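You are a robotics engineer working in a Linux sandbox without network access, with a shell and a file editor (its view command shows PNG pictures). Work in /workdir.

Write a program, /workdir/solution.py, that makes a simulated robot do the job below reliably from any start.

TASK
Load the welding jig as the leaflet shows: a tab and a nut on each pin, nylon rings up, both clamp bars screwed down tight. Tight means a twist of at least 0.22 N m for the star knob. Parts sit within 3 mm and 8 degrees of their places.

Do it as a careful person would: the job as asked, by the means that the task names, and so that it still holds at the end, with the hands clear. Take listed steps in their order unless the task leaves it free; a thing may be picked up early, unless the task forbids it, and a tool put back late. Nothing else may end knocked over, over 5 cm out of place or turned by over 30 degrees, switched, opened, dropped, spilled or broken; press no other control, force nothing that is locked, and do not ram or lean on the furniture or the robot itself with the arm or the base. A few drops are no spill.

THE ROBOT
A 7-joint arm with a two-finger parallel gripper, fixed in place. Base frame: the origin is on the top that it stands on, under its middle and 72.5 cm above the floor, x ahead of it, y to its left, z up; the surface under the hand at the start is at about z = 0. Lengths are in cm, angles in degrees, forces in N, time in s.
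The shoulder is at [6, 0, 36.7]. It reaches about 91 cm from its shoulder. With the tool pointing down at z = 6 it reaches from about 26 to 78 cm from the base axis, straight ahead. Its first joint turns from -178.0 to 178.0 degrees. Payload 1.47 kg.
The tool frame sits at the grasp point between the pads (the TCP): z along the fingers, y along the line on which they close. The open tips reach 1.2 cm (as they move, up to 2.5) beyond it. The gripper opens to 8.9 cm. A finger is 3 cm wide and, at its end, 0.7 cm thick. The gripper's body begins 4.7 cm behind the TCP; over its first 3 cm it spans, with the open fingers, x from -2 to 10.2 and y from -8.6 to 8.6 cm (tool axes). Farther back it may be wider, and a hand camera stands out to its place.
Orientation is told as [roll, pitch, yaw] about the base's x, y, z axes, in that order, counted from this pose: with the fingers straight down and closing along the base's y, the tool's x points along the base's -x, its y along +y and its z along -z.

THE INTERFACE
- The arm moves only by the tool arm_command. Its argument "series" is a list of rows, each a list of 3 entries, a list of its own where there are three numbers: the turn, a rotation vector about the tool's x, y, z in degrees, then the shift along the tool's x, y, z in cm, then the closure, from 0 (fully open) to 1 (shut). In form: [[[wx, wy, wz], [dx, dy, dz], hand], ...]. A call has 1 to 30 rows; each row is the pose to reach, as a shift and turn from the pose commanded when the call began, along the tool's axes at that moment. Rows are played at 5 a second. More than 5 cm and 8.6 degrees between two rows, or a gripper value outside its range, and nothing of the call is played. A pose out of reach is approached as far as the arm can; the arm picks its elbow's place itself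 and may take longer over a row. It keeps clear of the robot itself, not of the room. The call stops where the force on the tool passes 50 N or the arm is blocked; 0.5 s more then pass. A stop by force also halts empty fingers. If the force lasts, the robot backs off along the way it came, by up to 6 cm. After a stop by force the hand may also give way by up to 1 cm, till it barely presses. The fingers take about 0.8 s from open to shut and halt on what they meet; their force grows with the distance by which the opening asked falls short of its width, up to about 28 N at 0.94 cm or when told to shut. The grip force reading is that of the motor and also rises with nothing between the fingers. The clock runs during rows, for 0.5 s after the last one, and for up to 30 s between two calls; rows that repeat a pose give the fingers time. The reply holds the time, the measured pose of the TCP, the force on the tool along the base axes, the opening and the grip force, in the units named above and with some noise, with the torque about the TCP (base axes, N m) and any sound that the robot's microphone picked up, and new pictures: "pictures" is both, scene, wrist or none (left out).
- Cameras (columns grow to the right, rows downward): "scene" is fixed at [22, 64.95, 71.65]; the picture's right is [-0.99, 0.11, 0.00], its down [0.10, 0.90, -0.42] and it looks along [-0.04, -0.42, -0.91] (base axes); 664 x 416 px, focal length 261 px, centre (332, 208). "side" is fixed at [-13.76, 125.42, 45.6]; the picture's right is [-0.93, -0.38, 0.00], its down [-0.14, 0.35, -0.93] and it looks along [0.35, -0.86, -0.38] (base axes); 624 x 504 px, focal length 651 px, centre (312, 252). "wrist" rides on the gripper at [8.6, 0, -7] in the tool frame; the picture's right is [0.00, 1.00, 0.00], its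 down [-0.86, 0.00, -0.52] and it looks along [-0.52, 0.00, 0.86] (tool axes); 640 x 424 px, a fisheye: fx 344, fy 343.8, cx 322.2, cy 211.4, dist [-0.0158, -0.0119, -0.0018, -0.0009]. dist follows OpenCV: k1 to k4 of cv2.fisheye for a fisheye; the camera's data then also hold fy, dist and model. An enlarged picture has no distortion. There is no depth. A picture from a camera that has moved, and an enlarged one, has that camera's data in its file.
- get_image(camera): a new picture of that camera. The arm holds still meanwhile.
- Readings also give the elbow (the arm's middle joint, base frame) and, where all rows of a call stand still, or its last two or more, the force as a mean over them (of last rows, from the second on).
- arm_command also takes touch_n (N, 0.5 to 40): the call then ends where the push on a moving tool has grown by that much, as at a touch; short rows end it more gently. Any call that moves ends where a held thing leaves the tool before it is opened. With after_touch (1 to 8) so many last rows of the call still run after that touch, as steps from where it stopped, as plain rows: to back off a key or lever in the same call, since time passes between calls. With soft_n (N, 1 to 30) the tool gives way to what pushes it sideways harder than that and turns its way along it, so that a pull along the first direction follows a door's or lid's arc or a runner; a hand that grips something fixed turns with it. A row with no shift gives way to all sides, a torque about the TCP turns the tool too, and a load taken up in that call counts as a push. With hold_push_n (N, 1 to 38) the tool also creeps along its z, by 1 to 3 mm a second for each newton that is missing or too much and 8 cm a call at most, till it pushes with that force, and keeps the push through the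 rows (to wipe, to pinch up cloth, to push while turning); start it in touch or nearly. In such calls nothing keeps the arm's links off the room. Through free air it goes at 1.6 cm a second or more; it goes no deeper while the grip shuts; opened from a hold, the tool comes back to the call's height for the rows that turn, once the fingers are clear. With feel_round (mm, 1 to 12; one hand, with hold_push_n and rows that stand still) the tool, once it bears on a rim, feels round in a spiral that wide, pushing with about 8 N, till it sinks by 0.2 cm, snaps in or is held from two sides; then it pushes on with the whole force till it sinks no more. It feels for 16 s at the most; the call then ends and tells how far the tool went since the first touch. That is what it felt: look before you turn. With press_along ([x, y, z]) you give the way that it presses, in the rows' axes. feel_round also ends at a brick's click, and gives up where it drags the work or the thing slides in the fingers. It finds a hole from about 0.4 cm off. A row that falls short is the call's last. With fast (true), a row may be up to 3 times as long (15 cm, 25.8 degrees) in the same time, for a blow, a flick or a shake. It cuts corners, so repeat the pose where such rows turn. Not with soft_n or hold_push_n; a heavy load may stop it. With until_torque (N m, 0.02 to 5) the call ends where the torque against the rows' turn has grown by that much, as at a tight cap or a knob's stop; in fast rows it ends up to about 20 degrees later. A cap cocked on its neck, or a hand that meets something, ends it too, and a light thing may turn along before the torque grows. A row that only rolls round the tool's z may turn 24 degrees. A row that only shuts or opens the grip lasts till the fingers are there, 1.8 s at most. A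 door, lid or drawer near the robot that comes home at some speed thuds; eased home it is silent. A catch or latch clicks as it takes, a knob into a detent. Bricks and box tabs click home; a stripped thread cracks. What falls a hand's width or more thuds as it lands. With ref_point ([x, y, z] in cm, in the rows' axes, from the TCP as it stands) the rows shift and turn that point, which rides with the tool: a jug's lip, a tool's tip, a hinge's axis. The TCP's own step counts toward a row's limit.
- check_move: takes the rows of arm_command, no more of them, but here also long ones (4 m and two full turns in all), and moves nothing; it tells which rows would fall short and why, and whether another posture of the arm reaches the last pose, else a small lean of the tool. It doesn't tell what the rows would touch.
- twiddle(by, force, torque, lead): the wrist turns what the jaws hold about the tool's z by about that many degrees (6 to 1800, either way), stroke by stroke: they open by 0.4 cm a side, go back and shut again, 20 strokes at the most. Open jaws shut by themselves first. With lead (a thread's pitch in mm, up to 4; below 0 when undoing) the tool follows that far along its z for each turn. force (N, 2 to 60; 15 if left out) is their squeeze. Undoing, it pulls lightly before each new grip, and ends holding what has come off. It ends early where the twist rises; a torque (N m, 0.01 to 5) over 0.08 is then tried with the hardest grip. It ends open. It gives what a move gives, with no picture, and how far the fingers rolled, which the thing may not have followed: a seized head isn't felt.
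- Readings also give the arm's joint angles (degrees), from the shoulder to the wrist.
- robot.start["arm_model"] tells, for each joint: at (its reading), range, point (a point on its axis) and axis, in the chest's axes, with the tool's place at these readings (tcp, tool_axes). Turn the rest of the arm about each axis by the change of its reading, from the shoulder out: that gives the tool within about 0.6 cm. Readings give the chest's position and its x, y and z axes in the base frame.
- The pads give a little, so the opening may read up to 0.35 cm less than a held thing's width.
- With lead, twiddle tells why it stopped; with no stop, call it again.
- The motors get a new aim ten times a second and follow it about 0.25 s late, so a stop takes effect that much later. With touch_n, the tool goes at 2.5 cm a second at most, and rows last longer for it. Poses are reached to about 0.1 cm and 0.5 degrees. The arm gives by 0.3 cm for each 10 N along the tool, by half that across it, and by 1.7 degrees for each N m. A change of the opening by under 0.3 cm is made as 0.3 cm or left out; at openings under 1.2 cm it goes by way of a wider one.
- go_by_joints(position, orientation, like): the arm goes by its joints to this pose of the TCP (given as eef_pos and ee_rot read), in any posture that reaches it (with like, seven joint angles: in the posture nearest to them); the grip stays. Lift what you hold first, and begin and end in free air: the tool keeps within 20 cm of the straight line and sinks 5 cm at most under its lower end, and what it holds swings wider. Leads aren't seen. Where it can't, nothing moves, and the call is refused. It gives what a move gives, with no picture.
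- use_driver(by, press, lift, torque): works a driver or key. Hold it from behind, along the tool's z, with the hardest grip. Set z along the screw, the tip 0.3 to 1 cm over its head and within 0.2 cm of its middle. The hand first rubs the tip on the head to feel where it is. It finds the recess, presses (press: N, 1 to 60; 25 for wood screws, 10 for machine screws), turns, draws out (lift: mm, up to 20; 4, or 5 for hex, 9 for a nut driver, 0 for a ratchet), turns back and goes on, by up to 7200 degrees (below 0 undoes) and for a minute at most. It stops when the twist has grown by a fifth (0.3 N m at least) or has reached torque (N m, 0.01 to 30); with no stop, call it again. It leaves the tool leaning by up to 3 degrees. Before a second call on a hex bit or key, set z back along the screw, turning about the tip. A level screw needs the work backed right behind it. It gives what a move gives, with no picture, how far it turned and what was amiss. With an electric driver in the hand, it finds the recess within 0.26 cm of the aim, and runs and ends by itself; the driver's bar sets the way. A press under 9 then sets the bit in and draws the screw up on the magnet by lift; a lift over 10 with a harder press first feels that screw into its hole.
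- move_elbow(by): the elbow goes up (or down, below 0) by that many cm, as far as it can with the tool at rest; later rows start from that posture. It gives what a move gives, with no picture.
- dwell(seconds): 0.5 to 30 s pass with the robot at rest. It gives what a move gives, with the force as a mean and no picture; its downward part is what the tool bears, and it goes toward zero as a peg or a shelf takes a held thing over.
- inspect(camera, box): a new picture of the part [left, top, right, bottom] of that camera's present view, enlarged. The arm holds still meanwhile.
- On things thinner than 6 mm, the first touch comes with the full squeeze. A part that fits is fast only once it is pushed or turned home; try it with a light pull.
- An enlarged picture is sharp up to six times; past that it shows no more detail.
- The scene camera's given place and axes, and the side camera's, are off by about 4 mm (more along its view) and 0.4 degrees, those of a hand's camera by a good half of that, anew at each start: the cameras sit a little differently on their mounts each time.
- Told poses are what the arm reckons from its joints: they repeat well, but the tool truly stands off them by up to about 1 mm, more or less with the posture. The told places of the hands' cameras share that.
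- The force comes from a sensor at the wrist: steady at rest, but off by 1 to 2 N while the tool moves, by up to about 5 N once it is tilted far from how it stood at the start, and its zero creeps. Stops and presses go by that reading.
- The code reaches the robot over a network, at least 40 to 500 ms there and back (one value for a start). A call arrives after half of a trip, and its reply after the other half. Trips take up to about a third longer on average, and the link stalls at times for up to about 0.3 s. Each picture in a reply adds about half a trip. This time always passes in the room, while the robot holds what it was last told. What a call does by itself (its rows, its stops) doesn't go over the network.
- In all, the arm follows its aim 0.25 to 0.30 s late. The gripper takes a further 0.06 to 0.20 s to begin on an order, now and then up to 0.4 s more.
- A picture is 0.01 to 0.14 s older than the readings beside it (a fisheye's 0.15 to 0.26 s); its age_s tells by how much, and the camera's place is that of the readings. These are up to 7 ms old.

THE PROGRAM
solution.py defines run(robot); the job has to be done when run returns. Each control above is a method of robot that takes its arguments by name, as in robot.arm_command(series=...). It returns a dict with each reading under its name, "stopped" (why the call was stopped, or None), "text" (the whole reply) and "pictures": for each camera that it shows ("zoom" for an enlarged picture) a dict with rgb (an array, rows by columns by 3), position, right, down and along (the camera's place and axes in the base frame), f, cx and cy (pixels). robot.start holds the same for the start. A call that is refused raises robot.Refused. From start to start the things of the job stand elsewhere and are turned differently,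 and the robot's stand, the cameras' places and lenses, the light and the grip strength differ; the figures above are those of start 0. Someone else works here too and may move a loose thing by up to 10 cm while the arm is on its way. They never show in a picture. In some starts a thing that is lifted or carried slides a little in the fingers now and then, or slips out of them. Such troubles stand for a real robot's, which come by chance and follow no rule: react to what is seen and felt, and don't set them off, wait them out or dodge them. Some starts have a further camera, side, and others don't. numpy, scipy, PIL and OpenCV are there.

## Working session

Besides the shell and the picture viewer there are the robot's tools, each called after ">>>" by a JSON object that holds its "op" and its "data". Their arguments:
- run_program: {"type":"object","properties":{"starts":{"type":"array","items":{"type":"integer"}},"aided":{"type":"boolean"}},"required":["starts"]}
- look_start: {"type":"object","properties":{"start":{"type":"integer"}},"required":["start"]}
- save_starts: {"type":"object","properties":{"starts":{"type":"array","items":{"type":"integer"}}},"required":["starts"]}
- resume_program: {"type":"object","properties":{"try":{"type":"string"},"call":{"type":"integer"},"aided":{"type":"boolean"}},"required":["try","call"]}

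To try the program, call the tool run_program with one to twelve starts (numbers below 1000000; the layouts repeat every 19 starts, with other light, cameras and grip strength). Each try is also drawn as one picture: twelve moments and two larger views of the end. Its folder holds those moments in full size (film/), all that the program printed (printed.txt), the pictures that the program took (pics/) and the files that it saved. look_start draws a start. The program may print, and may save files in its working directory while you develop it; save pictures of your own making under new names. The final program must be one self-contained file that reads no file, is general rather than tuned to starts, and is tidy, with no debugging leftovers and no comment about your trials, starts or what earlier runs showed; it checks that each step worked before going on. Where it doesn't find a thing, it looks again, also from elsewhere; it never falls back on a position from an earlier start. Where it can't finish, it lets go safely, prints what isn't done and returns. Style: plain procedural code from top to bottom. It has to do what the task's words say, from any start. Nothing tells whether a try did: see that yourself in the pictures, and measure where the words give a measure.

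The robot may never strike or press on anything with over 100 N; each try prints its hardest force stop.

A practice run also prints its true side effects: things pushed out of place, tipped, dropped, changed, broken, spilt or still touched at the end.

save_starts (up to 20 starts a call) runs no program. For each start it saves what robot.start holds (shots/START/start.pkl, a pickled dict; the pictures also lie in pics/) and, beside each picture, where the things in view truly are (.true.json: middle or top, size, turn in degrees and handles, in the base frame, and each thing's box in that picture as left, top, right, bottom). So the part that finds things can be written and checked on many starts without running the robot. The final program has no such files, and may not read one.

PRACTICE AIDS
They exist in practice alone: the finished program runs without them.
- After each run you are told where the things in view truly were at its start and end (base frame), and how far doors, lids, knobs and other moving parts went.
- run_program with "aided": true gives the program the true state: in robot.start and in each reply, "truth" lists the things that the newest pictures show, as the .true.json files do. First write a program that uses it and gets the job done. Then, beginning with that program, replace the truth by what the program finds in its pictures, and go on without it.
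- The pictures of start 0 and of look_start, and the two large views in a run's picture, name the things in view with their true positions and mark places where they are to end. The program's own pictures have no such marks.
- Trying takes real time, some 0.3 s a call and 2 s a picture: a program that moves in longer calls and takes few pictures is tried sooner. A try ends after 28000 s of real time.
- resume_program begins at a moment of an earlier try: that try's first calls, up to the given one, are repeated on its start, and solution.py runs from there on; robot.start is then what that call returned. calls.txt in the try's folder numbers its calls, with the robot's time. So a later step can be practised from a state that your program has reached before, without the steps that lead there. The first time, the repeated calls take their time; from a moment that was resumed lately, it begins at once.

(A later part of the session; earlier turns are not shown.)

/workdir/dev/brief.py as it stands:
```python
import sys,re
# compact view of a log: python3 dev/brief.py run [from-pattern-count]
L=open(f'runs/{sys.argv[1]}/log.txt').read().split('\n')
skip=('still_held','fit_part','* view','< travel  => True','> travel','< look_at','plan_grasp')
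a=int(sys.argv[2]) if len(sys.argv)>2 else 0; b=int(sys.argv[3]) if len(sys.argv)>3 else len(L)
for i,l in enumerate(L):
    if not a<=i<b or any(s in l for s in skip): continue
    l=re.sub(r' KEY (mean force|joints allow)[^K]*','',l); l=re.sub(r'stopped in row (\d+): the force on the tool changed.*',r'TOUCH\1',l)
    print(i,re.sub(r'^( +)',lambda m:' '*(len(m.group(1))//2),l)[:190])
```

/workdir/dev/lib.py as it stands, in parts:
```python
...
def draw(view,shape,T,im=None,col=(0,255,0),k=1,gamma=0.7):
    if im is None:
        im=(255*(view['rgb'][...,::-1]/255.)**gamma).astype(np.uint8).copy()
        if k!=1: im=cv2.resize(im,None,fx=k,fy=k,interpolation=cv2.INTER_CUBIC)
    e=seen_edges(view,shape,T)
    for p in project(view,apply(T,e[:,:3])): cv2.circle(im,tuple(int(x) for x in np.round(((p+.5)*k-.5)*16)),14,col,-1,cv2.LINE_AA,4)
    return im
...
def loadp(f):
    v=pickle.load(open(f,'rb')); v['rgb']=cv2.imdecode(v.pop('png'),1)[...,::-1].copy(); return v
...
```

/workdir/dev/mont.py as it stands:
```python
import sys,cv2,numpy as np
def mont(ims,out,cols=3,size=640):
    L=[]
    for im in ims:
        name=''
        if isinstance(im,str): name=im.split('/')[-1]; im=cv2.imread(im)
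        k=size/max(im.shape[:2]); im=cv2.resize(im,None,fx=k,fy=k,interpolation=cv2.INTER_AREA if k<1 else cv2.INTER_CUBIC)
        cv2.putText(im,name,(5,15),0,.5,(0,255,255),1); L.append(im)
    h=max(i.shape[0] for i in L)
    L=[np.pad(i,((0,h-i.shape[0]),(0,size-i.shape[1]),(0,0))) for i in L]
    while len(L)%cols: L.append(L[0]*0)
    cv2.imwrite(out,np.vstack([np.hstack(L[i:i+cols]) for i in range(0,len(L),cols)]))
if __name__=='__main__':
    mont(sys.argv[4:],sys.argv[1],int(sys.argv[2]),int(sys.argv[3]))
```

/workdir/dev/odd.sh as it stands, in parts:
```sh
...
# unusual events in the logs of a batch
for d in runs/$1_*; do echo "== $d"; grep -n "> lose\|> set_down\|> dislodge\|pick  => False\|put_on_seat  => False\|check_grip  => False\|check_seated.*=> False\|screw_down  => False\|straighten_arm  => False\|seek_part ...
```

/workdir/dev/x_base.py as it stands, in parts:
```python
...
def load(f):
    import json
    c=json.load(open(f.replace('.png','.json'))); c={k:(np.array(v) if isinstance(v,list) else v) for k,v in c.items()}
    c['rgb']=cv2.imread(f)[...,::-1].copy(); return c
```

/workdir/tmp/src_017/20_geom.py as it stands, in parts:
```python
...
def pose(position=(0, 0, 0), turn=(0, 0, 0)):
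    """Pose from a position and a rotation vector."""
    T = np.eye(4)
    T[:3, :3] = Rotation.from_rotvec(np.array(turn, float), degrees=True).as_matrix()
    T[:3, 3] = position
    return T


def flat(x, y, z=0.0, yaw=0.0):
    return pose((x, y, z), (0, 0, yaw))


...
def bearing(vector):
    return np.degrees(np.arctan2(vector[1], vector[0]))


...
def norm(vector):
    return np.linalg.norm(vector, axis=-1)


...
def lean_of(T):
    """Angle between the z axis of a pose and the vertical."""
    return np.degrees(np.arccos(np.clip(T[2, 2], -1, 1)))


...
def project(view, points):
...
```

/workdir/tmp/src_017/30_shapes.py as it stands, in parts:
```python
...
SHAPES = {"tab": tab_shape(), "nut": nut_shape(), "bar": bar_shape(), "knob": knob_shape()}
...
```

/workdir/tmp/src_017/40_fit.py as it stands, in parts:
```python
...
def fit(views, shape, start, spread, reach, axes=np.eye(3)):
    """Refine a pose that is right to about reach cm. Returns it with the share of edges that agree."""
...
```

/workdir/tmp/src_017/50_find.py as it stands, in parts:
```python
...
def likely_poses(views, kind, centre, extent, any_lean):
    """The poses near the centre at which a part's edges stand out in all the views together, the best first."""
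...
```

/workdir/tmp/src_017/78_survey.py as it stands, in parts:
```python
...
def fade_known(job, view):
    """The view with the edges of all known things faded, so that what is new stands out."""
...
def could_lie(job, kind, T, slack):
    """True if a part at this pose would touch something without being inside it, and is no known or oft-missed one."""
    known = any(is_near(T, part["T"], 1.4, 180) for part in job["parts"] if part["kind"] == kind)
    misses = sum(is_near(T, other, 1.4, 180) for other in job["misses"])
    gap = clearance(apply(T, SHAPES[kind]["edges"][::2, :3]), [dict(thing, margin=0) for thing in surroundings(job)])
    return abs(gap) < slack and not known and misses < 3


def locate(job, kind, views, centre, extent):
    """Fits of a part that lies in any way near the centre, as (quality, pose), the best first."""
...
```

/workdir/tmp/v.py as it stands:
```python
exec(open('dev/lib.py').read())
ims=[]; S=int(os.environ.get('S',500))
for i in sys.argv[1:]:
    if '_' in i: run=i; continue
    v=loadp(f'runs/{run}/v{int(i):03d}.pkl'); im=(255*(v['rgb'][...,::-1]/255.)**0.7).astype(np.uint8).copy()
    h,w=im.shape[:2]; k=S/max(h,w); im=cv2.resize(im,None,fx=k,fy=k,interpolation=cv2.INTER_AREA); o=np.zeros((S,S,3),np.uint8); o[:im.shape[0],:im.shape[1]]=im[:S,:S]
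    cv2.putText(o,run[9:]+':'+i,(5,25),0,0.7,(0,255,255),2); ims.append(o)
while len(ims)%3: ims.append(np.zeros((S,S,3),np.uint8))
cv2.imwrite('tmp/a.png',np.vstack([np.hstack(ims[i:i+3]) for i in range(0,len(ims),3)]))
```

View /workdir/tmp/a.png

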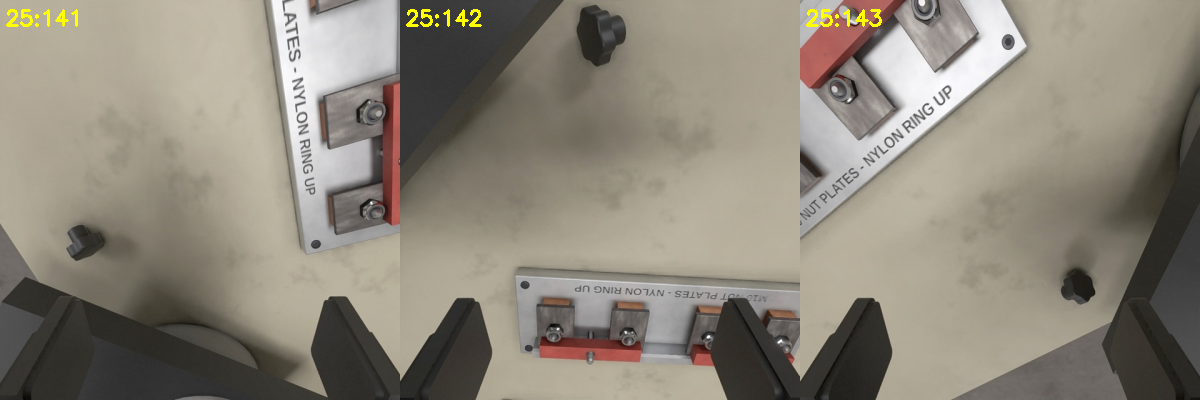

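```bash
cd /workdir && cat dev/lib.py dev/tail.py tmp/cases.py; cat src/40_fit.py; ls runs/018_start25 | grep -v pkl
```

```text
import glob,json,pickle,os,time
for _f in sorted(glob.glob('/workdir/src/*.py')): exec(compile(open(_f).read(),_f,'exec'))
import sys; sys.path.insert(0,'/workdir/dev')
from mont import mont
np.set_printoptions(precision=2,suppress=True,linewidth=160)
def loadv(f):
    c=json.load(open(f.replace('.png','.json'))); c['rgb']=cv2.imread(f)[...,::-1].copy(); return make_view(c)
def draw(view,shape,T,im=None,col=(0,255,0),k=1,gamma=0.7):
    if im is None:
        im=(255*(view['rgb'][...,::-1]/255.)**gamma).astype(np.uint8).copy()
        if k!=1: im=cv2.resize(im,None,fx=k,fy=k,interpolation=cv2.INTER_CUBIC)
    e=seen_edges(view,shape,T)
    for p in project(view,apply(T,e[:,:3])): cv2.circle(im,tuple(int(x) for x in np.round(((p+.5)*k-.5)*16)),14,col,-1,cv2.LINE_AA,4)
    return im
def tool_of(view):
    c=np.eye(4); c[:3,:3]=Rotation.from_matrix(np.array([[0,1,0],[-.8565,0,-.5162],[-.5162,0,.8565]]).T).as_matrix(); c[:3,3]=(8.57,0,-7.04)
    return view['told']@inverse(c)
def truth(s):
    T={}
    for f in glob.glob(f'/workdir/shots/{s}/pics/*.true.json'):
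        for t in json.load(open(f))['things']: T[(t['name'],tuple(t['centre']))]=t
    return list(T.values())
def loadp(f):
    v=pickle.load(open(f,'rb')); v['rgb']=cv2.imdecode(v.pop('png'),1)[...,::-1].copy(); return v
def survey_views(run):
    J,e=pickle.load(open(f'runs/{run}/cal.pkl','rb')); L=[]
    for i in range(2,8):
        v=loadp(f'runs/{run}/v{i:03d}.pkl')
        if v['dist'] is not None: L.append(v)
    return J,e,L
RUNS={0:'009_start0',5:'009_start5',**{s:f'010_start{s}' for s in (1,3,7,9,11,14,17,18)}}
for _n in ('find_jig','survey','calibrate','straighten_arm','fill','pick','put_on_seat','set_down','tighten','lower_on_seat','home_in','lose','seek_part','search_spot','travel','look_at','find_leaflet','dislodge','screw_down'): _trace(_n,True)
for _n in ('locate','plan_grasp','look_again','check_grip','jig_correction','check_seated','plan_set_down','find_cartons','plan_drag','place_board','fit_leaflet','fit_part','still_held'): _trace(_n)
_run = run
def run(robot):
    try: _run(_Spy(robot))
    finally:
        j = _D.get('job')
        if j:
            _pk.dump({k: v for k, v in j.items() if k not in ('robot', 'reply', 'lens')}, open('job.pkl', 'wb'))
            print('clock', j['reply']['clock'], 'views', _D['n'])
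_cg = check_grip
def check_grip(job):
    g = job['grip']; r = _cg(job); d = inverse(g) @ job['grip']; log('  grip change', (job['grip'] - g)[:3, 3], g[:3, :3] @ turn_of(d)); return r
exec(open('dev/lib.py').read())
def cases(pat='015_*'):
    for f in sorted(glob.glob(f'runs/{pat}/case*.pkl')):
        c=pickle.load(open(f,'rb')); c['dir']=os.path.dirname(f); c['name']=f[5:-4].replace('_start',':').replace('case','')
        c['t']=np.array(c['truth']['centre']); yield c
def views_of(c,which): return [fade_known(c['job'],loadp(f"{c['dir']}/v{n:03d}.pkl")) for n in c[which]]
def upgrade(c):
    job=c['job']; s=int(c['dir'].split('start')[1])
    if 'board' in job: return
    tabs=[flat(*t['centre'],t['yaw']) for t in truth(s) if t['name']=='strap tab']
    job['board']=place_board(tabs); job['misses']=[]
    job['fixed']=[o for o in job['fixed'] if o['margin']!=0.05]+[obstacle(moved_solid(job["board"], planes), 0.05) for planes in BOARD["solids"]]
    L=job['fixed'][4]['planes']; n=L[0,:3]; yaw=bearing(n)+90; R=flat(0,0,0,yaw); o=R[:3,:3]@np.array([L[1,3]-21,-L[0,3],0]); job['leaflet']=flat(*o,yaw)
    steeper = np.vstack([solid(rectangle(-21.5, 21.5, 0, 20), 0, 27.2), (0, -0.88, 0.475, 0)])
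    job['fixed'][4]=obstacle(moved_solid(job["leaflet"], steeper), 0.35)
_cases=cases
def cases(pat='015_*'):
    for c in _cases(pat): upgrade(c); yield c
# ---------------------------------------------------------------- fitting shapes to pictures

def facing_edges(shape, T, eye):
    """The edge points (with tangents, in the shape's frame) that a shape at this pose turns to the eye."""
    eye = apply(inverse(T), eye)
    edges = [shape["edges"]]
    for x, y, radius, bottom, top in shape["rods"]:
        toward = eye[:2] - (x, y)
        spread = np.degrees(np.arccos(min(1.0, radius / (norm(toward) + 1e-9))))
        for side in (-spread, spread):
            foot = (x, y) + radius * heading(bearing(toward) + side)[:2]
            edges.append(line((*foot, bottom), (*foot, top), 0.2))
    edges = np.vstack(edges)
    return edges[~hidden(edges[:, :3], eye, shape["solids"])]


def seen_edges(view, shape, T):
    """The edge points that the view should show."""
    edges = facing_edges(shape, T, view["T"][:3, 3])
    points = apply(T, edges[:, :3])
    return edges[in_picture(view, project(view, points)) & ~hidden(points, view["T"][:3, 3], view["blocks"])]


def outline_in(view, edges, T):
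    """Pixel positions and pixel normals of edge points."""
    pixels = project(view, apply(T, edges[:, :3]))
    along = unit(project(view, apply(T, edges[:, :3] + 0.01 * edges[:, 3:])) - pixels)
    return pixels, np.column_stack([-along[:, 1], along[:, 0]])


def edge_field(view, blur=0.0):
    """Per pixel, how clear an edge is there (0 to 1), as a vector at twice the angle of its normal."""
    if "gradient" not in view:
        image = cv2.GaussianBlur(np.sqrt(view["rgb"].astype(np.float32) + 6), (0, 0), 1.2)
        gx, gy = cv2.Sobel(image, -1, 1, 0) / 8, cv2.Sobel(image, -1, 0, 1) / 8
        view["gradient"] = np.dstack([(gx * gx - gy * gy).sum(2), 2 * (gx * gy).sum(2)])
        power = (gx * gx + gy * gy).sum(2)
        grain = np.median(power[view.get("valid", ...)])
        view["field"] = view["gradient"] / (power + max(6 * grain, 0.003))[..., None]
    return cv2.GaussianBlur(view["field"], (0, 0), blur) if blur else view["field"]


def doubled(normals):
    return np.stack([normals[..., 0] ** 2 - normals[..., 1] ** 2, 2 * normals[..., 0] * normals[..., 1]], -1)


def match_edges(view, shape, T, reach):
    """For each visible edge point: the picture's edge within reach pixels across it, and how clear it is."""
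    edges = seen_edges(view, shape, T)
    if len(edges) < 8:
        return edges[:0], np.zeros((0, 2)), np.zeros((0, 2)), np.zeros(0)
    pixels, normals = outline_in(view, edges, T)
    steps = np.arange(-np.ceil(reach) - 1, np.ceil(reach) + 2)
    across = pixels[:, None] + steps[:, None] * normals[:, None]
    clear = (sample(edge_field(view), across) * doubled(normals)[:, None]).sum(2)
    power = np.sqrt((sample(view["gradient"], across) * doubled(normals)[:, None]).sum(2).clip(0))
    peak = (power[:, 1:-1] >= power[:, :-2]) & (power[:, 1:-1] > power[:, 2:])
    worth = peak * clear[:, 1:-1] * power[:, 1:-1] ** 0.3 * np.exp(-(steps[1:-1] / reach) ** 2)
    row, best = np.arange(len(edges)), worth.argmax(1) + 1
    before, at, after = power[row, best - 1], power[row, best], power[row, best + 1]
    offset = steps[best] + np.clip(0.5 * (before - after) / (before - 2 * at + after - 1e-9), -0.5, 0.5)
    return edges, pixels + offset[:, None] * normals, normals, clear[row, best].clip(0) * (worth.max(1) > 0)


def solve(misses, weights, values, spread, scale):
    """Robust least squares of misses(values), with values held near zero by their spread."""
    free = np.flatnonzero(spread)
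    base = misses(values)
    slope = np.column_stack([(misses(values + 1e-3 * np.eye(len(values))[i]) - base) / 1e-3 for i in free])
    stiffness = 1 / np.asarray(spread, float)[free] ** 2
    step = np.zeros(len(free))
    for _ in range(5):
        trust = weights / (1 + ((base + slope @ step) / scale) ** 2) ** 2 / 4
        step = np.linalg.solve(slope.T @ (trust[:, None] * slope) + np.diag(stiffness),
                               -slope.T @ (trust * base) - stiffness * values[free])
    values = values.copy()
    values[free] += step
    return values


def nudged(T, values, axes):
    """The pose shifted along and turned about the given axes, at its own origin."""
    result = pose(turn=axes @ values[3:]) @ T
    result[:3, 3] = T[:3, 3] + axes @ values[:3]
    return result


def edge_misses(matches, T):
    """By how many pixels each matched edge point of a shape at this pose misses its edge in the picture."""
    return np.concatenate([((project(view, apply(T, edges[:, :3])) - found) * normals).sum(1)
                           for view, edges, found, normals, _ in matches])


def fit(views, shape, start, spread, reach, axes=np.eye(3)):
    """Refine a pose that is right to about reach cm. Returns it with the share of edges that agree."""
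    scale = np.mean([pixels_per_cm(view, start[:3, 3]) for view in views])
    values = np.zeros(6)
    for share in (1, 0.7, 0.5, 0.35, 0.25, 0.15, 0.1):
        pixels = max(3.0, share * reach * scale)
        matches = [(view, *match_edges(view, shape, nudged(start, values, axes), pixels)) for view in views]
        clear = np.concatenate([match[4] for match in matches])
        if not len(clear):
            return start, 0.0
        values = solve(lambda v: edge_misses(matches, nudged(start, v, axes)), clear, values, spread, 0.7 * pixels)
    T = nudged(start, values, axes)
    close = np.exp(-(edge_misses(matches, T) / max(1.5, 0.05 * scale)) ** 2)
    return T, float((clear * close).sum() / max(len(clear), 40 * len(views)))


def search(view, shape, starts, shifts, blur, keep=3):
    """The best few of the poses that come from shifting each start by each shift (blur in cm)."""
    field = edge_field(view, max(1.0, blur * pixels_per_cm(view, starts[0][:3, 3])))
    ranked = []
    for T in starts:
        edges = seen_edges(view, shape, T)
        if len(edges) < 8:
            continue
        edges = edges[::-(-len(edges) // 150)]
        normals = outline_in(view, edges, T)[1]
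        pixels = project(view, apply(T, edges[:, :3]) + shifts[:, None])
        score = ((sample(field, pixels) * doubled(normals)).sum(2) * in_picture(view, pixels)).mean(1)
        ranked.append((score.max(), pose(shifts[score.argmax()]) @ T))
    return [T for _, T in sorted(ranked, key=lambda entry: -entry[0])[:keep]]


def grid(first, second, extent, step):
    """Shifts on a square grid spanned by two directions."""
    ticks = np.arange(-round(extent / step), round(extent / step) + 1) * step
    return (ticks[:, None, None] * np.asarray(first) + ticks[:, None] * np.asarray(second)).reshape(-1, 3)


calls.txt
film
film.png
log.txt
pics
printed.txt
solution.py
```

```bash
cd /workdir && cat > tmp/t20.py <<'E'
exec(open('dev/lib.py').read())
run='018_start25'
job=pickle.load(open(f'runs/{run}/job.pkl','rb'))
views=[fade_known(job,loadp(f'runs/{run}/v{n:03d}.pkl')) for n in (141,142,143)]
t=time.time(); F=locate(job,'knob',views,np.array([25.37,10.74,2]),11); print(time.time()-t)
for q,T in F[:5]: print(q,T[:3,3],lean_of(T))
F2=locate(job,'knob',views,np.array([15.9,19.2,2]),2)
for q,T in F2[:5]: print(q,T[:3,3],lean_of(T))
for al in (False,True):
    P=likely_poses(views,'knob',np.array([25.37,10.74,2]),11,al)
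    print([(i,T[:3,3].round(1).tolist(),round(lean_of(T)),could_lie(job,'knob',T,1.3)) for i,T in enumerate(P) if norm(T[:2,3]-(15.9,19.2))<2][:8])
ims=[]
for v in views:
    T=(F2 or F)[0][1]
    im=draw(v,SHAPES['knob'],T,k=2); p=(project(v,T[:3,3])*2).astype(int); im=cv2.copyMakeBorder(im,200,200,200,200,0); ims.append(im[p[1]:p[1]+400,p[0]:p[0]+400])
cv2.imwrite('tmp/a.png',np.hstack(ims))
E
timeout 300 python3 tmp/t20.py
```

```text
14.91525387763977
0.21362929235786204 [15.74 18.8   1.24] 75.93959186871655
0.17098106483777611 [15.11  0.18  7.17] 92.95346756405115
0.1092141013178838 [14.22  2.36  1.44] 98.23997876816597
0.10286144613473668 [15.22  2.4   7.  ] 86.91040576236928
0.10286144613473668 [15.22  2.4   7.  ] 86.91040576236928
0.2958744141665231 [15.59 19.1   1.23] 175.60725948832206
0.28505946250895037 [15.66 19.05  1.32] 179.01786298082462
0.27856044976802596 [15.66 19.05  1.31] 179.20022996263748
0.2777399810929866 [15.66 19.05  1.32] 179.37309357980058
0.2777399810929866 [15.66 19.05  1.32] 179.37309357980058
[(0, [15.6, 19.2, 0.3], 0, np.True_), (1, [15.6, 19.2, 0.3], 0, np.True_), (2, [15.9, 18.7, 0.8], 180, np.True_), (3, [15.9, 19.0, 0.8], 180, np.True_), (4, [15.9, 19.0, 0.8], 180, np.True_), (5, [15.6, 19.0, 0.3], 0, np.True_), (7, [15.4, 19.2, 0.3], 0, np.True_), (8, [15.9, 18.7, 0.8], 180, np.True_)]
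[(0, [15.6, 19.2, 0.3], 0, np.True_), (1, [15.6, 19.2, 0.3], 0, np.True_), (2, [15.6, 19.2, 0.3], 0, np.True_), (3, [15.6, 19.2, 0.3], 0, np.True_), (4, [15.6, 19.2, 0.3], 0, np.True_), (5, [15.6, 19.2, 0.8], 162, np.True_), (6, [15.6, 19.2, 0.3], 0, np.True_), (7, [15.6, 19.2, 0.3], 0, np.True_)]
```

View /workdir/tmp/a.png

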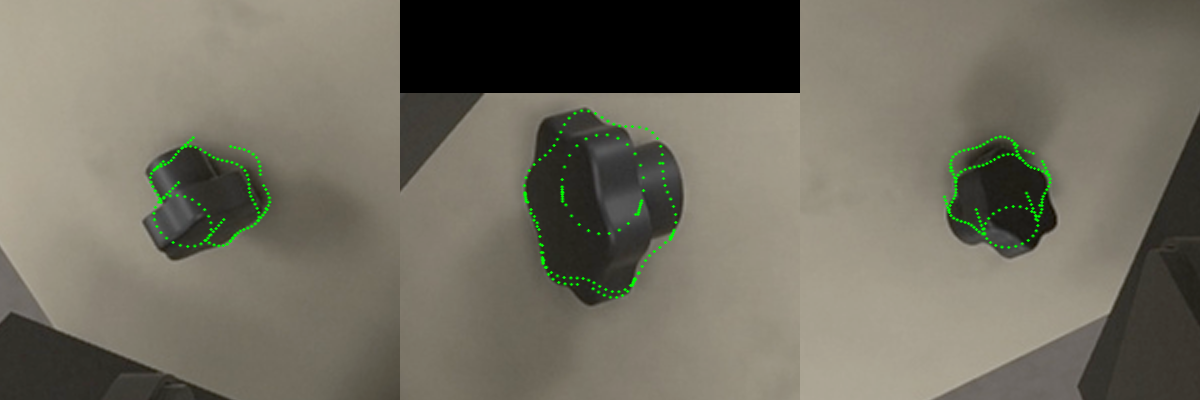

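```bash
cd /workdir && cat > tmp/t21.py <<'E'
exec(open('dev/lib.py').read())
run='018_start25'
job=pickle.load(open(f'runs/{run}/job.pkl','rb'))
views=[fade_known(job,loadp(f'runs/{run}/v{n:03d}.pkl')) for n in (141,142,143)]
S=SHAPES['knob']
ims=[]
def best(vs):
    R=[]
    for yaw in range(0,360,15):
      for spin in (0,30):
        T=flat(15.8,19.1,1.4,yaw)@pose(turn=(66,0,0))@flat(0,0,0,spin)
        T,q=fit(vs,S,T,[0.5,0.5,0.2,8,8,12],0.5); R.append((q,T))
    return max(R,key=lambda e:e[0])
for vs in [[v] for v in views]+[views]:
    q,T=best(vs); print(round(q,2),T[:3,3],lean_of(T),bearing(T[:3,2]))
    for v in vs:
        im=draw(v,S,T,k=2); p=(project(v,T[:3,3])*2).astype(int); im=cv2.copyMakeBorder(im,200,200,200,200,0); ims.append(im[p[1]:p[1]+400,p[0]:p[0]+400])
cv2.imwrite('tmp/a.png',np.vstack([np.hstack(ims[:3]),np.hstack(ims[3:])]))
E
timeout 500 python3 tmp/t21.py
```

```text
0.61 [15.69 19.39  1.3 ] 59.47690354980317 -112.55301405586526
0.8 [15.82 19.31  1.26] 60.104969588109554 -113.0111594186661
0.69 [15.85 19.46  1.29] 61.81231879523442 -114.20491772200255
0.6 [15.85 19.31  1.45] 60.407299321396465 -112.68348177164421
```

View /workdir/tmp/a.png

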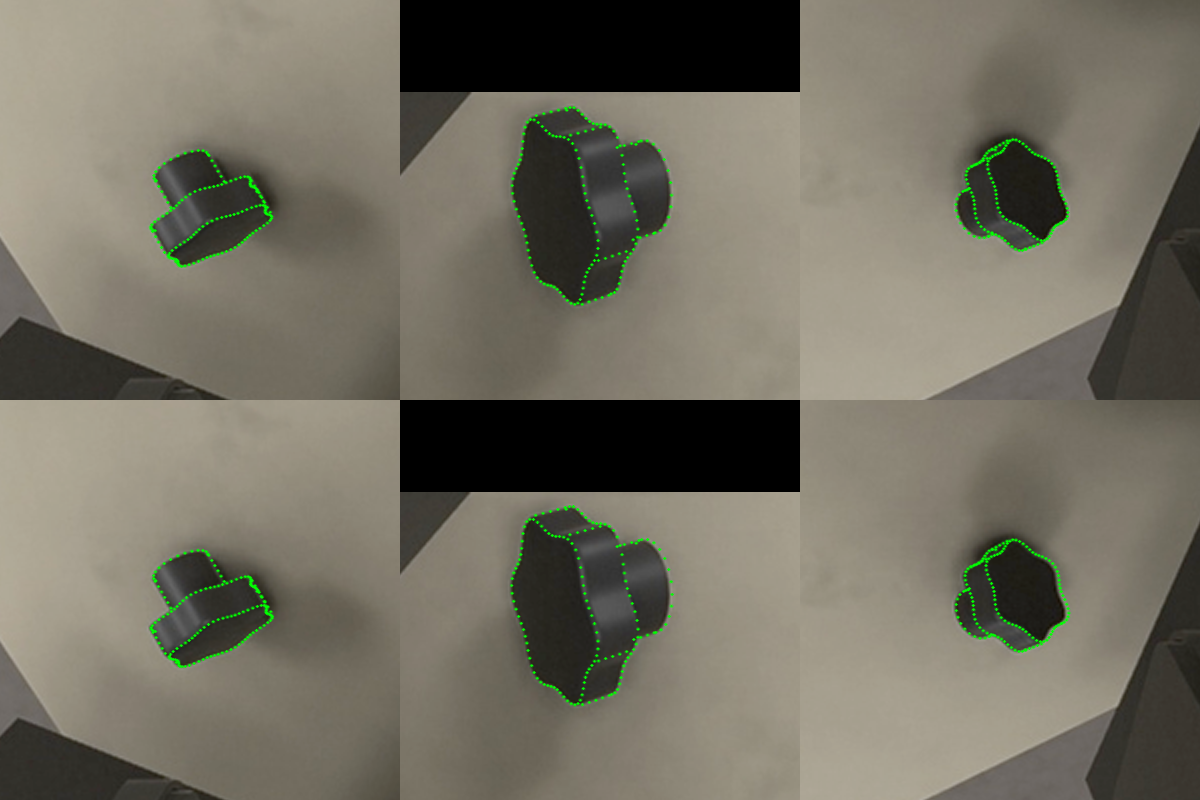

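```bash
cd /workdir && grep -n "INJECTED\|< fill\|seek_part  =>\|> dislodge\|> pick\|plan_drag\|> set_down" runs/018_start26/log.txt | sed -E 's/^([0-9]+): */\1 /' | cut -c1-100 | head -40 | tail -24; grep -n "INJECTED\|seek_part  =>\|> dislodge\|> pick\|plan_drag" runs/018_start27/log.txt | sed -E 's/^([0-9]+): */\1 /' | cut -c1-100 | head -22; sed -n 300,480p runs/018_start27/log.txt | grep "locate" | cut -c1-160
```

```text
499 < seek_part  => True (9.6s)
502 > pick <nut [27.13 -4.29 2.20 | az 6.5 lean 0.0]> [37.39 2.80 4.00 | az -135.1 lean 0.0]
1333 < seek_part  => True (353.7s)
1336 > pick <nut [38.38 -24.45 3.01 | az -134.9 lean 75.4]> [37.39 2.80 4.00 | az -135.1 lean 0.0]
1587 < seek_part  => True (112.1s)
1590 > pick <nut [20.78 -26.46 0.60 | az 37.9 lean 0.0]> [37.39 2.80 4.00 | az -135.1 lean 0.0]
1637 < fill  => <nut [37.40 2.83 3.87 | az -134.4 lean 1.4]> (500.6s)
1639 > pick <nut [30.71 -33.06 0.60 | az 59.0 lean 0.0]> [31.02 -3.56 4.00 | az -135.1 lean 0.0]
1678 < fill  => <nut [31.00 -3.58 3.87 | az -133.6 lean 1.6]> (2.2s)
1680 > pick <nut [31.36 -42.00 1.67 | az -137.1 lean 104.3]> [25.35 -9.21 4.00 | az -135.1 lean 0.0]
1683 > pick <nut [31.36 -42.00 1.67 | az -137.1 lean 104.3]> [25.35 -9.21 4.00 | az -135.1 lean 0.0]
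1686 > pick <nut [31.36 -42.00 1.67 | az -137.1 lean 104.3]> [25.35 -9.21 4.00 | az -135.1 lean 0.0]
1689 > dislodge <nut [31.36 -42.00 1.67 | az -137.1 lean 104.3]>
1690 - plan_drag <nut [31.36 -42.00 1.67 | az -137.1 lean 104.3]> => None 
1922 < seek_part  => True (73.8s)
1925 > pick <nut [35.86 -45.46 2.50 | az 130.0 lean 70.9]> [25.35 -9.21 4.00 | az -135.1 lean 0.0]
1928 > pick <nut [35.86 -45.46 2.50 | az 130.0 lean 70.9]> [25.35 -9.21 4.00 | az -135.1 lean 0.0]
1931 > pick <nut [35.86 -45.46 2.50 | az 130.0 lean 70.9]> [25.35 -9.21 4.00 | az -135.1 lean 0.0]
1934 > dislodge <nut [35.86 -45.46 2.50 | az 130.0 lean 70.9]>
1935 - plan_drag <nut [35.86 -45.46 2.50 | az 130.0 lean 70.9]> => None 
2101 < seek_part  => True (39.1s)
2104 > pick <nut [35.94 -45.55 2.50 | az 132.1 lean 71.0]> [25.35 -9.21 4.00 | az -135.1 lean 0.0]
2107 > pick <nut [35.94 -45.55 2.50 | az 132.1 lean 71.0]> [25.35 -9.21 4.00 | az -135.1 lean 0.0]
2110 > pick <nut [35.94 -45.55 2.50 | az 132.1 lean 71.0]> [25.35 -9.21 4.00 | az -135.1 lean 0.0]
110 > pick <tab [22.80 10.88 2.30 | az 29.5 lean 0.0]> [24.43 -3.50 3.10 | az -0.0 lean 0.0]
169 > pick <tab [30.74 15.63 2.30 | az 33.7 lean 0.0]> [24.43 -11.50 3.10 | az -0.0 lean 0.0]
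210 > pick <tab [18.70 17.79 2.30 | az 32.6 lean 0.0]> [24.42 -20.50 3.10 | az -0.0 lean 0.0]
231 INJECTED DROP tab [-5.03 -1.41  8.92]
282 < seek_part  => True (24.7s)
286 > pick <tab [22.24 -7.77 2.81 | az 2.7 lean 28.1]> [24.42 -20.50 3.10 | az -0.0 lean 0.0]
302 > pick <tab [26.63 22.47 2.30 | az 27.6 lean 0.0]> [24.42 -20.50 3.10 | az -0.0 lean 0.0]
350 > pick <tab [22.28 -7.80 2.81 | az 2.4 lean 28.1]> [24.42 -28.50 3.10 | az -0.0 lean 0.0]
406 < seek_part  => True (15.2s)
409 > pick <tab [22.29 -7.41 1.90 | az 0.3 lean 0.0]> [24.42 -28.50 3.10 | az -0.0 lean 0.0]
412 > pick <tab [22.29 -7.41 1.90 | az 0.3 lean 0.0]> [24.42 -28.50 3.10 | az -0.0 lean 0.0]
415 > pick <tab [22.29 -7.41 1.90 | az 0.3 lean 0.0]> [24.42 -28.50 3.10 | az -0.0 lean 0.0]
418 > dislodge <tab [22.29 -7.41 1.90 | az 0.3 lean 0.0]>
419 - plan_drag <tab [22.29 -7.41 1.90 | az 0.3 lean 0.0]> => None 
467 < seek_part  => True (15.6s)
470 > pick <tab [22.28 -7.40 1.90 | az 0.3 lean 0.0]> [24.42 -28.50 3.10 | az -0.0 lean 0.0]
473 > pick <tab [22.28 -7.40 1.90 | az 0.3 lean 0.0]> [24.42 -28.50 3.10 | az -0.0 lean 0.0]
476 > pick <tab [22.28 -7.40 1.90 | az 0.3 lean 0.0]> [24.42 -28.50 3.10 | az -0.0 lean 0.0]
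479 > dislodge <tab [22.28 -7.40 1.90 | az 0.3 lean 0.0]>
480 - plan_drag <tab [22.28 -7.40 1.90 | az 0.3 lean 0.0]> => None 
826 < seek_part  => True (218.1s)
829 > pick <tab [46.46 -3.36 3.26 | az 81.5 lean 73.8]> [24.42 -28.50 3.10 | az -0.0 lean 0.0]
          - locate tab (view47, view48, view49) [22.28 -7.8   2.  ] 4 => ((0.54, [22.28 -7.37 1.89 | az 0.3 lean 1.4]), (0.54, [22.28 -7.37 1.89 | az -179.7 lea
          - locate tab (view50, view51, view52) [22.28 -7.37  2.  ] 2 => ((0.70, [22.29 -7.41 1.93 | az 0.3 lean 0.7]), (0.69, [22.29 -7.41 1.91 | az 0.3 lean 0
          - locate tab (view53, view54, view55) [22.29 -7.41  2.  ] 4 => ((0.52, [22.28 -7.39 1.90 | az -179.8 lean 1.4]), (0.52, [22.28 -7.39 1.90 | az 0.2 lea
          - locate tab (view56, view57, view58) [22.28 -7.39  2.  ] 2 => ((0.70, [22.28 -7.40 1.91 | az 0.3 lean 0.9]), (0.67, [22.28 -7.42 1.95 | az 0.0 lean 7
```

```bash
cd /workdir && sed -n 286,301p runs/018_start27/log.txt | cut -c1-170;  sed -n 350,362p runs/018_start27/log.txt | cut -c1-170; python3 dev/brief.py 018_start26 495 560 | grep -v look_at | head -40; grep -n "locate" runs/018_start26/log.txt | sed -n '3,8p' | cut -c1-200;  S=400 python3 tmp/v.py 018_start27 50 51 52 018_start26 70 71 72
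```

```text
  > pick <tab [22.24 -7.77 2.81 | az 2.7 lean 28.1]> [24.42 -20.50 3.10 | az -0.0 lean 0.0]
    - plan_grasp <tab [22.24 -7.77 2.81 | az 2.7 lean 28.1]> [24.42 -20.50 3.10 | az -0.0 lean 0.0] => {tool: [20.04 -7.87 5.02 | az 2.6 lean 28.0], cost: 302.93, width: 
    > travel [22.16 -7.76 9.02 | az 2.6 lean 28.0] ([20.04 -7.87 5.02 | az 2.6 lean 28.0], [20.04 -7.87 5.02 | az 2.6 lean 28.0], [20.04 -7.87 9.02 | az 2.6 lean 28.0])
      . t285 [22.16 -7.75 9.03 | az 2.4 lean 28.1] w5.88 F [1.2, -1.1, 0.0] M [0.16, 0.18, -0.08] J [81, -13, -104, 162, -32, 46, 7]  g0
    < travel  => True 
    * view41 f754
    - fit_part view41 tab ([22.24 -7.77 2.81 | az -9.3 lean 28.1], [22.24 -7.77 2.81 | az -7.8 lean 28.1], [22.24 -7.77 2.81 | az -6.3 lean 28.1], [22.24 -7.77 2.81 | az 
    - look_again <tab [22.24 -7.77 2.81 | az 2.7 lean 28.1]> => True 
    - plan_grasp <tab [22.28 -7.80 2.81 | az 2.4 lean 28.1]> [24.42 -20.50 3.10 | az -0.0 lean 0.0] => {tool: [20.08 -7.88 5.02 | az 2.3 lean 28.0], cost: 293.48, width: 
    . t292 [22.16 -7.75 9.03 | az 2.4 lean 28.0] w5.88 F [1.1, -1.1, 0.1] M [0.16, 0.16, -0.08] J [81, -13, -104, 162, -32, 46, 7]  g0
    . t294 [21.15 -7.79 6.99 | az 2.5 lean 28.0] w5.88 F [1.0, -1.0, -0.2] M [0.14, 0.16, -0.08] J [91, -18, -117, 162, -43, 44, 13]  g0
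    . t296 [20.04 -7.89 5.06 | az 2.4 lean 28.0] w5.88 F [1.1, -1.1, -0.3] M [0.16, 0.17, -0.08] J [96, -23, -127, 162, -52, 43, 19]  g0
    . t298 [20.12 -8.02 5.53 | az 2.8 lean 28.2] w2.60 F [-1.8, -3.8, 26.8] M [0.57, 0.17, -0.09] J [94, -22, -125, 162, -50, 43, 17]  g28
    . t301 [20.17 -8.06 5.52 | az 3.0 lean 28.2] w5.88 F [1.0, -1.1, -0.1] M [0.15, 0.17, -0.08] J [94, -22, -125, 162, -50, 43, 17]  g0
    . t303 [22.15 -7.69 8.55 | az 1.8 lean 27.7] w5.88 F [1.1, -1.0, -0.2] M [0.14, 0.17, -0.07] J [84, -14, -107, 162, -35, 45, 10]  g0
  < pick  => False (6.6s)
  > pick <tab [22.28 -7.80 2.81 | az 2.4 lean 28.1]> [24.42 -28.50 3.10 | az -0.0 lean 0.0]
    - plan_grasp <tab [22.28 -7.80 2.81 | az 2.4 lean 28.1]> [24.42 -28.50 3.10 | az -0.0 lean 0.0] => {tool: [20.00 -7.89 4.97 | az 2.3 lean 20.0], cost: 294.74, width: 
    > travel [20.00 -7.89 8.97 | az 2.3 lean 20.0] ([20.00 -7.89 4.97 | az 2.3 lean 20.0], [20.00 -7.89 4.97 | az 2.3 lean 20.0], [20.00 -7.89 8.97 | az 2.3 lean 20.0])
      . t367 [19.97 -7.90 8.98 | az 2.1 lean 19.8] w5.84 F [0.8, -0.8, -0.2] M [0.12, 0.15, -0.05] J [-37, -7, 16, 174, -11, 31, -12]  g0
    < travel  => True 
    * view46 f669
    - fit_part view46 tab ([22.28 -7.80 2.81 | az -9.6 lean 28.1], [22.28 -7.80 2.81 | az -8.1 lean 28.1], [22.28 -7.80 2.81 | az -6.6 lean 28.1], [22.28 -7.80 2.81 | az 
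    - look_again <tab [22.28 -7.80 2.81 | az 2.4 lean 28.1]> => False 
    > lose <tab [22.28 -7.80 2.81 | az 2.4 lean 28.1]> [22.28 -7.8   2.81]
      . t371 [20.00 -7.85 11.98 | az 2.1 lean 19.8] w6.64 F [0.8, -0.8, -0.3] M [0.12, 0.15, -0.04] J [-33, -18, 14, 175, -4, 41, -18]  g0
      > seek_part tab [22.28 -7.8   0.  ]
        > search_spot tab [22.28 -7.8   0.  ] 4
          > look_at [22.28 -7.8   2.  ] 18.80 10 (0, 20, -20) slanted=True
496      - locate nut (view60, view61, view62) [27.13 -4.3   2.  ] 2 => ((0.71, [27.13 -4.29 2.12 | az 6.5 lean 0.3]), (0.71, [27.13 -4.29 2.12 | az 6.5 lean 0.3]), (0.57, [27.13 -4.32 1.95 | az
497     < search_spot  => ((0.71, [27.13 -4.29 2.12 | az 6.5 lean 0.3]), (0.71, [27.13 -4.29 2.12 | az 6.5 lean 0.3]), (0.57, [27.13 -4.32 1.95 | az 7.1 lean 10.2]), (0.56, [27.12 -4.34 1.89 | a
498    < seek_part  => True (9.6s)
499   < lose  => None (9.6s)
500  < pick  => False (11.4s)
501  > pick <nut [27.13 -4.29 2.20 | az 6.5 lean 0.0]> [37.39 2.80 4.00 | az -135.1 lean 0.0]
504    . t495 [25.27 -8.54 8.88 | az -113.5 lean 40.3] w2.45 F [0.5, -1.0, -0.6] M [0.18, 0.03, 0.07] J [27, 33, -73, 160, 73, 73, -1]  g0
508   - look_again <nut [27.13 -4.29 2.20 | az 6.5 lean 0.0]> => False 
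509   > lose <nut [27.13 -4.29 2.20 | az 6.5 lean 0.0]> [27.13 -4.29  2.2 ]
510    . t498 [25.25 -8.56 11.89 | az -113.6 lean 40.3] w3.24 F [0.0, -1.0, -0.5] M [0.17, -0.03, 0.03] J [39, 29, -88, 162, 67, 74, 3]  g0
511    > seek_part nut [27.13 -4.29  0.  ]
512     > search_spot nut [27.13 -4.29  0.  ] 4
515        . t504 [27.37 -4.39 12.40 | az -11.8 lean 8.9] w8.87 F [0.0, 0.2, 0.6] M [-0.03, -0.01, 0.0] J [105, 42, -101, 167, 58, 53, -40]  g0
521        . t510 [27.45 -6.20 12.27 | az 98.5 lean 3.0] w8.87 F [0.4, 0.0, -0.1] M [0.01, 0.05, 0.0] J [114, 31, -115, 173, 57, 37, -155]  g0
527        . t518 [27.88 -3.63 12.24 | az -55.4 lean 3.2] w8.87 F [0.6, -0.1, 0.1] M [0.01, 0.08, -0.01] J [117, 60, -96, 173, 80, 58, 0]  g0
528        . t521 [28.10 -2.61 12.21 | az -121.2 lean 3.2] w8.87 F [0.5, -0.1, 0.1] M [0.03, 0.07, -0.01] J [115, 66, -94, 170, 78, 65, 67]  g0
532      - locate nut (view64, view65, view66) [27.13 -4.29  2.  ] 4 => ((0.28, [25.93 -6.79 3.04 | az 111.2 lean 72.5]), (0.28, [26.07 -6.90 3.12 | az 137.4 lean 72.5]), (0.28, [26.02 -6.92 2.9
533     < search_spot  => ((0.28, [25.93 -6.79 3.04 | az 111.2 lean 72.5]), (0.28, [26.07 -6.90 3.12 | az 137.4 lean 72.5]), (0.28, [26.02 -6.92 2.97 | az 119.7 lean 107.2]), (0.28, [25.97 -6.90
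534     > search_spot nut [25.93 -6.79  3.04] 2
537        . t534 [24.95 -6.53 10.36 | az -18.9 lean 9.0] w8.87 F [0.3, 0.1, 0.4] M [-0.01, 0.02, 0.01] J [95, 51, -92, 169, 71, 58, -47]  g0
543        . t540 [26.01 -9.53 10.04 | az 91.3 lean 2.9] w8.87 F [0.4, -0.3, 0.2] M [0.06, 0.06, 0.0] J [90, 34, -96, 171, 72, 38, -166]  g0
549        . t547 [27.20 -6.11 9.99 | az -63.1 lean 3.1] w8.87 F [0.3, -0.1, 0.0] M [0.03, 0.04, -0.01] J [105, 48, -89, 172, 84, 46, -1]  g0
550        . t550 [27.60 -4.65 9.99 | az -128.7 lean 3.2] w8.87 F [0.3, 0.0, 0.1] M [0.01, 0.03, -0.01] J [105, 53, -88, 170, 80, 53, 69]  g0
554      - locate nut (view67, view68, view69) [25.93 -6.79  2.  ] 2 => ((0.24, [28.04 -4.88 3.62 | az 38.7 lean 9.8]), (0.24, [28.04 -4.88 3.62 | az 38.7 lean 9.8]), (0.24, [28.04 -4.88 3.62 | 
555     < search_spot  => ((0.24, [28.04 -4.88 3.62 | az 38.7 lean 9.8]), (0.24, [28.04 -4.88 3.62 | az 38.7 lean 9.8]), (0.24, [28.04 -4.88 3.62 | az 38.7 lean 9.8]), (0.24, [28.04 -4.88 3.62 |
556     > search_spot nut [27.81 -3.94  4.33] 2
559        . t563 [26.79 -3.77 10.41 | az -10.3 lean 8.9] w8.87 F [0.0, 0.2, 0.5] M [-0.02, -0.02, 0.0] J [102, 41, -93, 167, 64, 49, -43]  g0
417:          - locate nut (view50, view51, view52) [27.13 -4.3   2.  ] 4 => ((0.67, [27.12 -4.30 2.17 | az 66.9 lean 0.6]), (0.67, [27.12 -4.30 2.17 | az 67.0 lean 0.7]), (0.67, [27.12 -4.30 2.17 | a
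439:          - locate nut (view53, view54, view55) [27.12 -4.3   2.  ] 2 => ((0.72, [27.13 -4.30 2.13 | az 6.8 lean 0.8]), (0.72, [27.13 -4.30 2.12 | az 6.7 lean 0.9]), (0.59, [27.12 -4.28 2.12 | az 
475:          - locate nut (view57, view58, view59) [27.13 -4.3   2.  ] 4 => ((0.66, [27.13 -4.30 2.13 | az 7.0 lean 0.5]), (0.66, [27.13 -4.30 2.13 | az 7.0 lean 0.5]), (0.66, [27.13 -4.30 2.13 | az 
497:          - locate nut (view60, view61, view62) [27.13 -4.3   2.  ] 2 => ((0.71, [27.13 -4.29 2.12 | az 6.5 lean 0.3]), (0.71, [27.13 -4.29 2.12 | az 6.5 lean 0.3]), (0.57, [27.13 -4.32 1.95 | az 
533:          - locate nut (view64, view65, view66) [27.13 -4.29  2.  ] 4 => ((0.28, [25.93 -6.79 3.04 | az 111.2 lean 72.5]), (0.28, [26.07 -6.90 3.12 | az 137.4 lean 72.5]), (0.28, [26.02 -6.92 2.97
555:          - locate nut (view67, view68, view69) [25.93 -6.79  2.  ] 2 => ((0.24, [28.04 -4.88 3.62 | az 38.7 lean 9.8]), (0.24, [28.04 -4.88 3.62 | az 38.7 lean 9.8]), (0.24, [28.04 -4.88 3.62 | a
```

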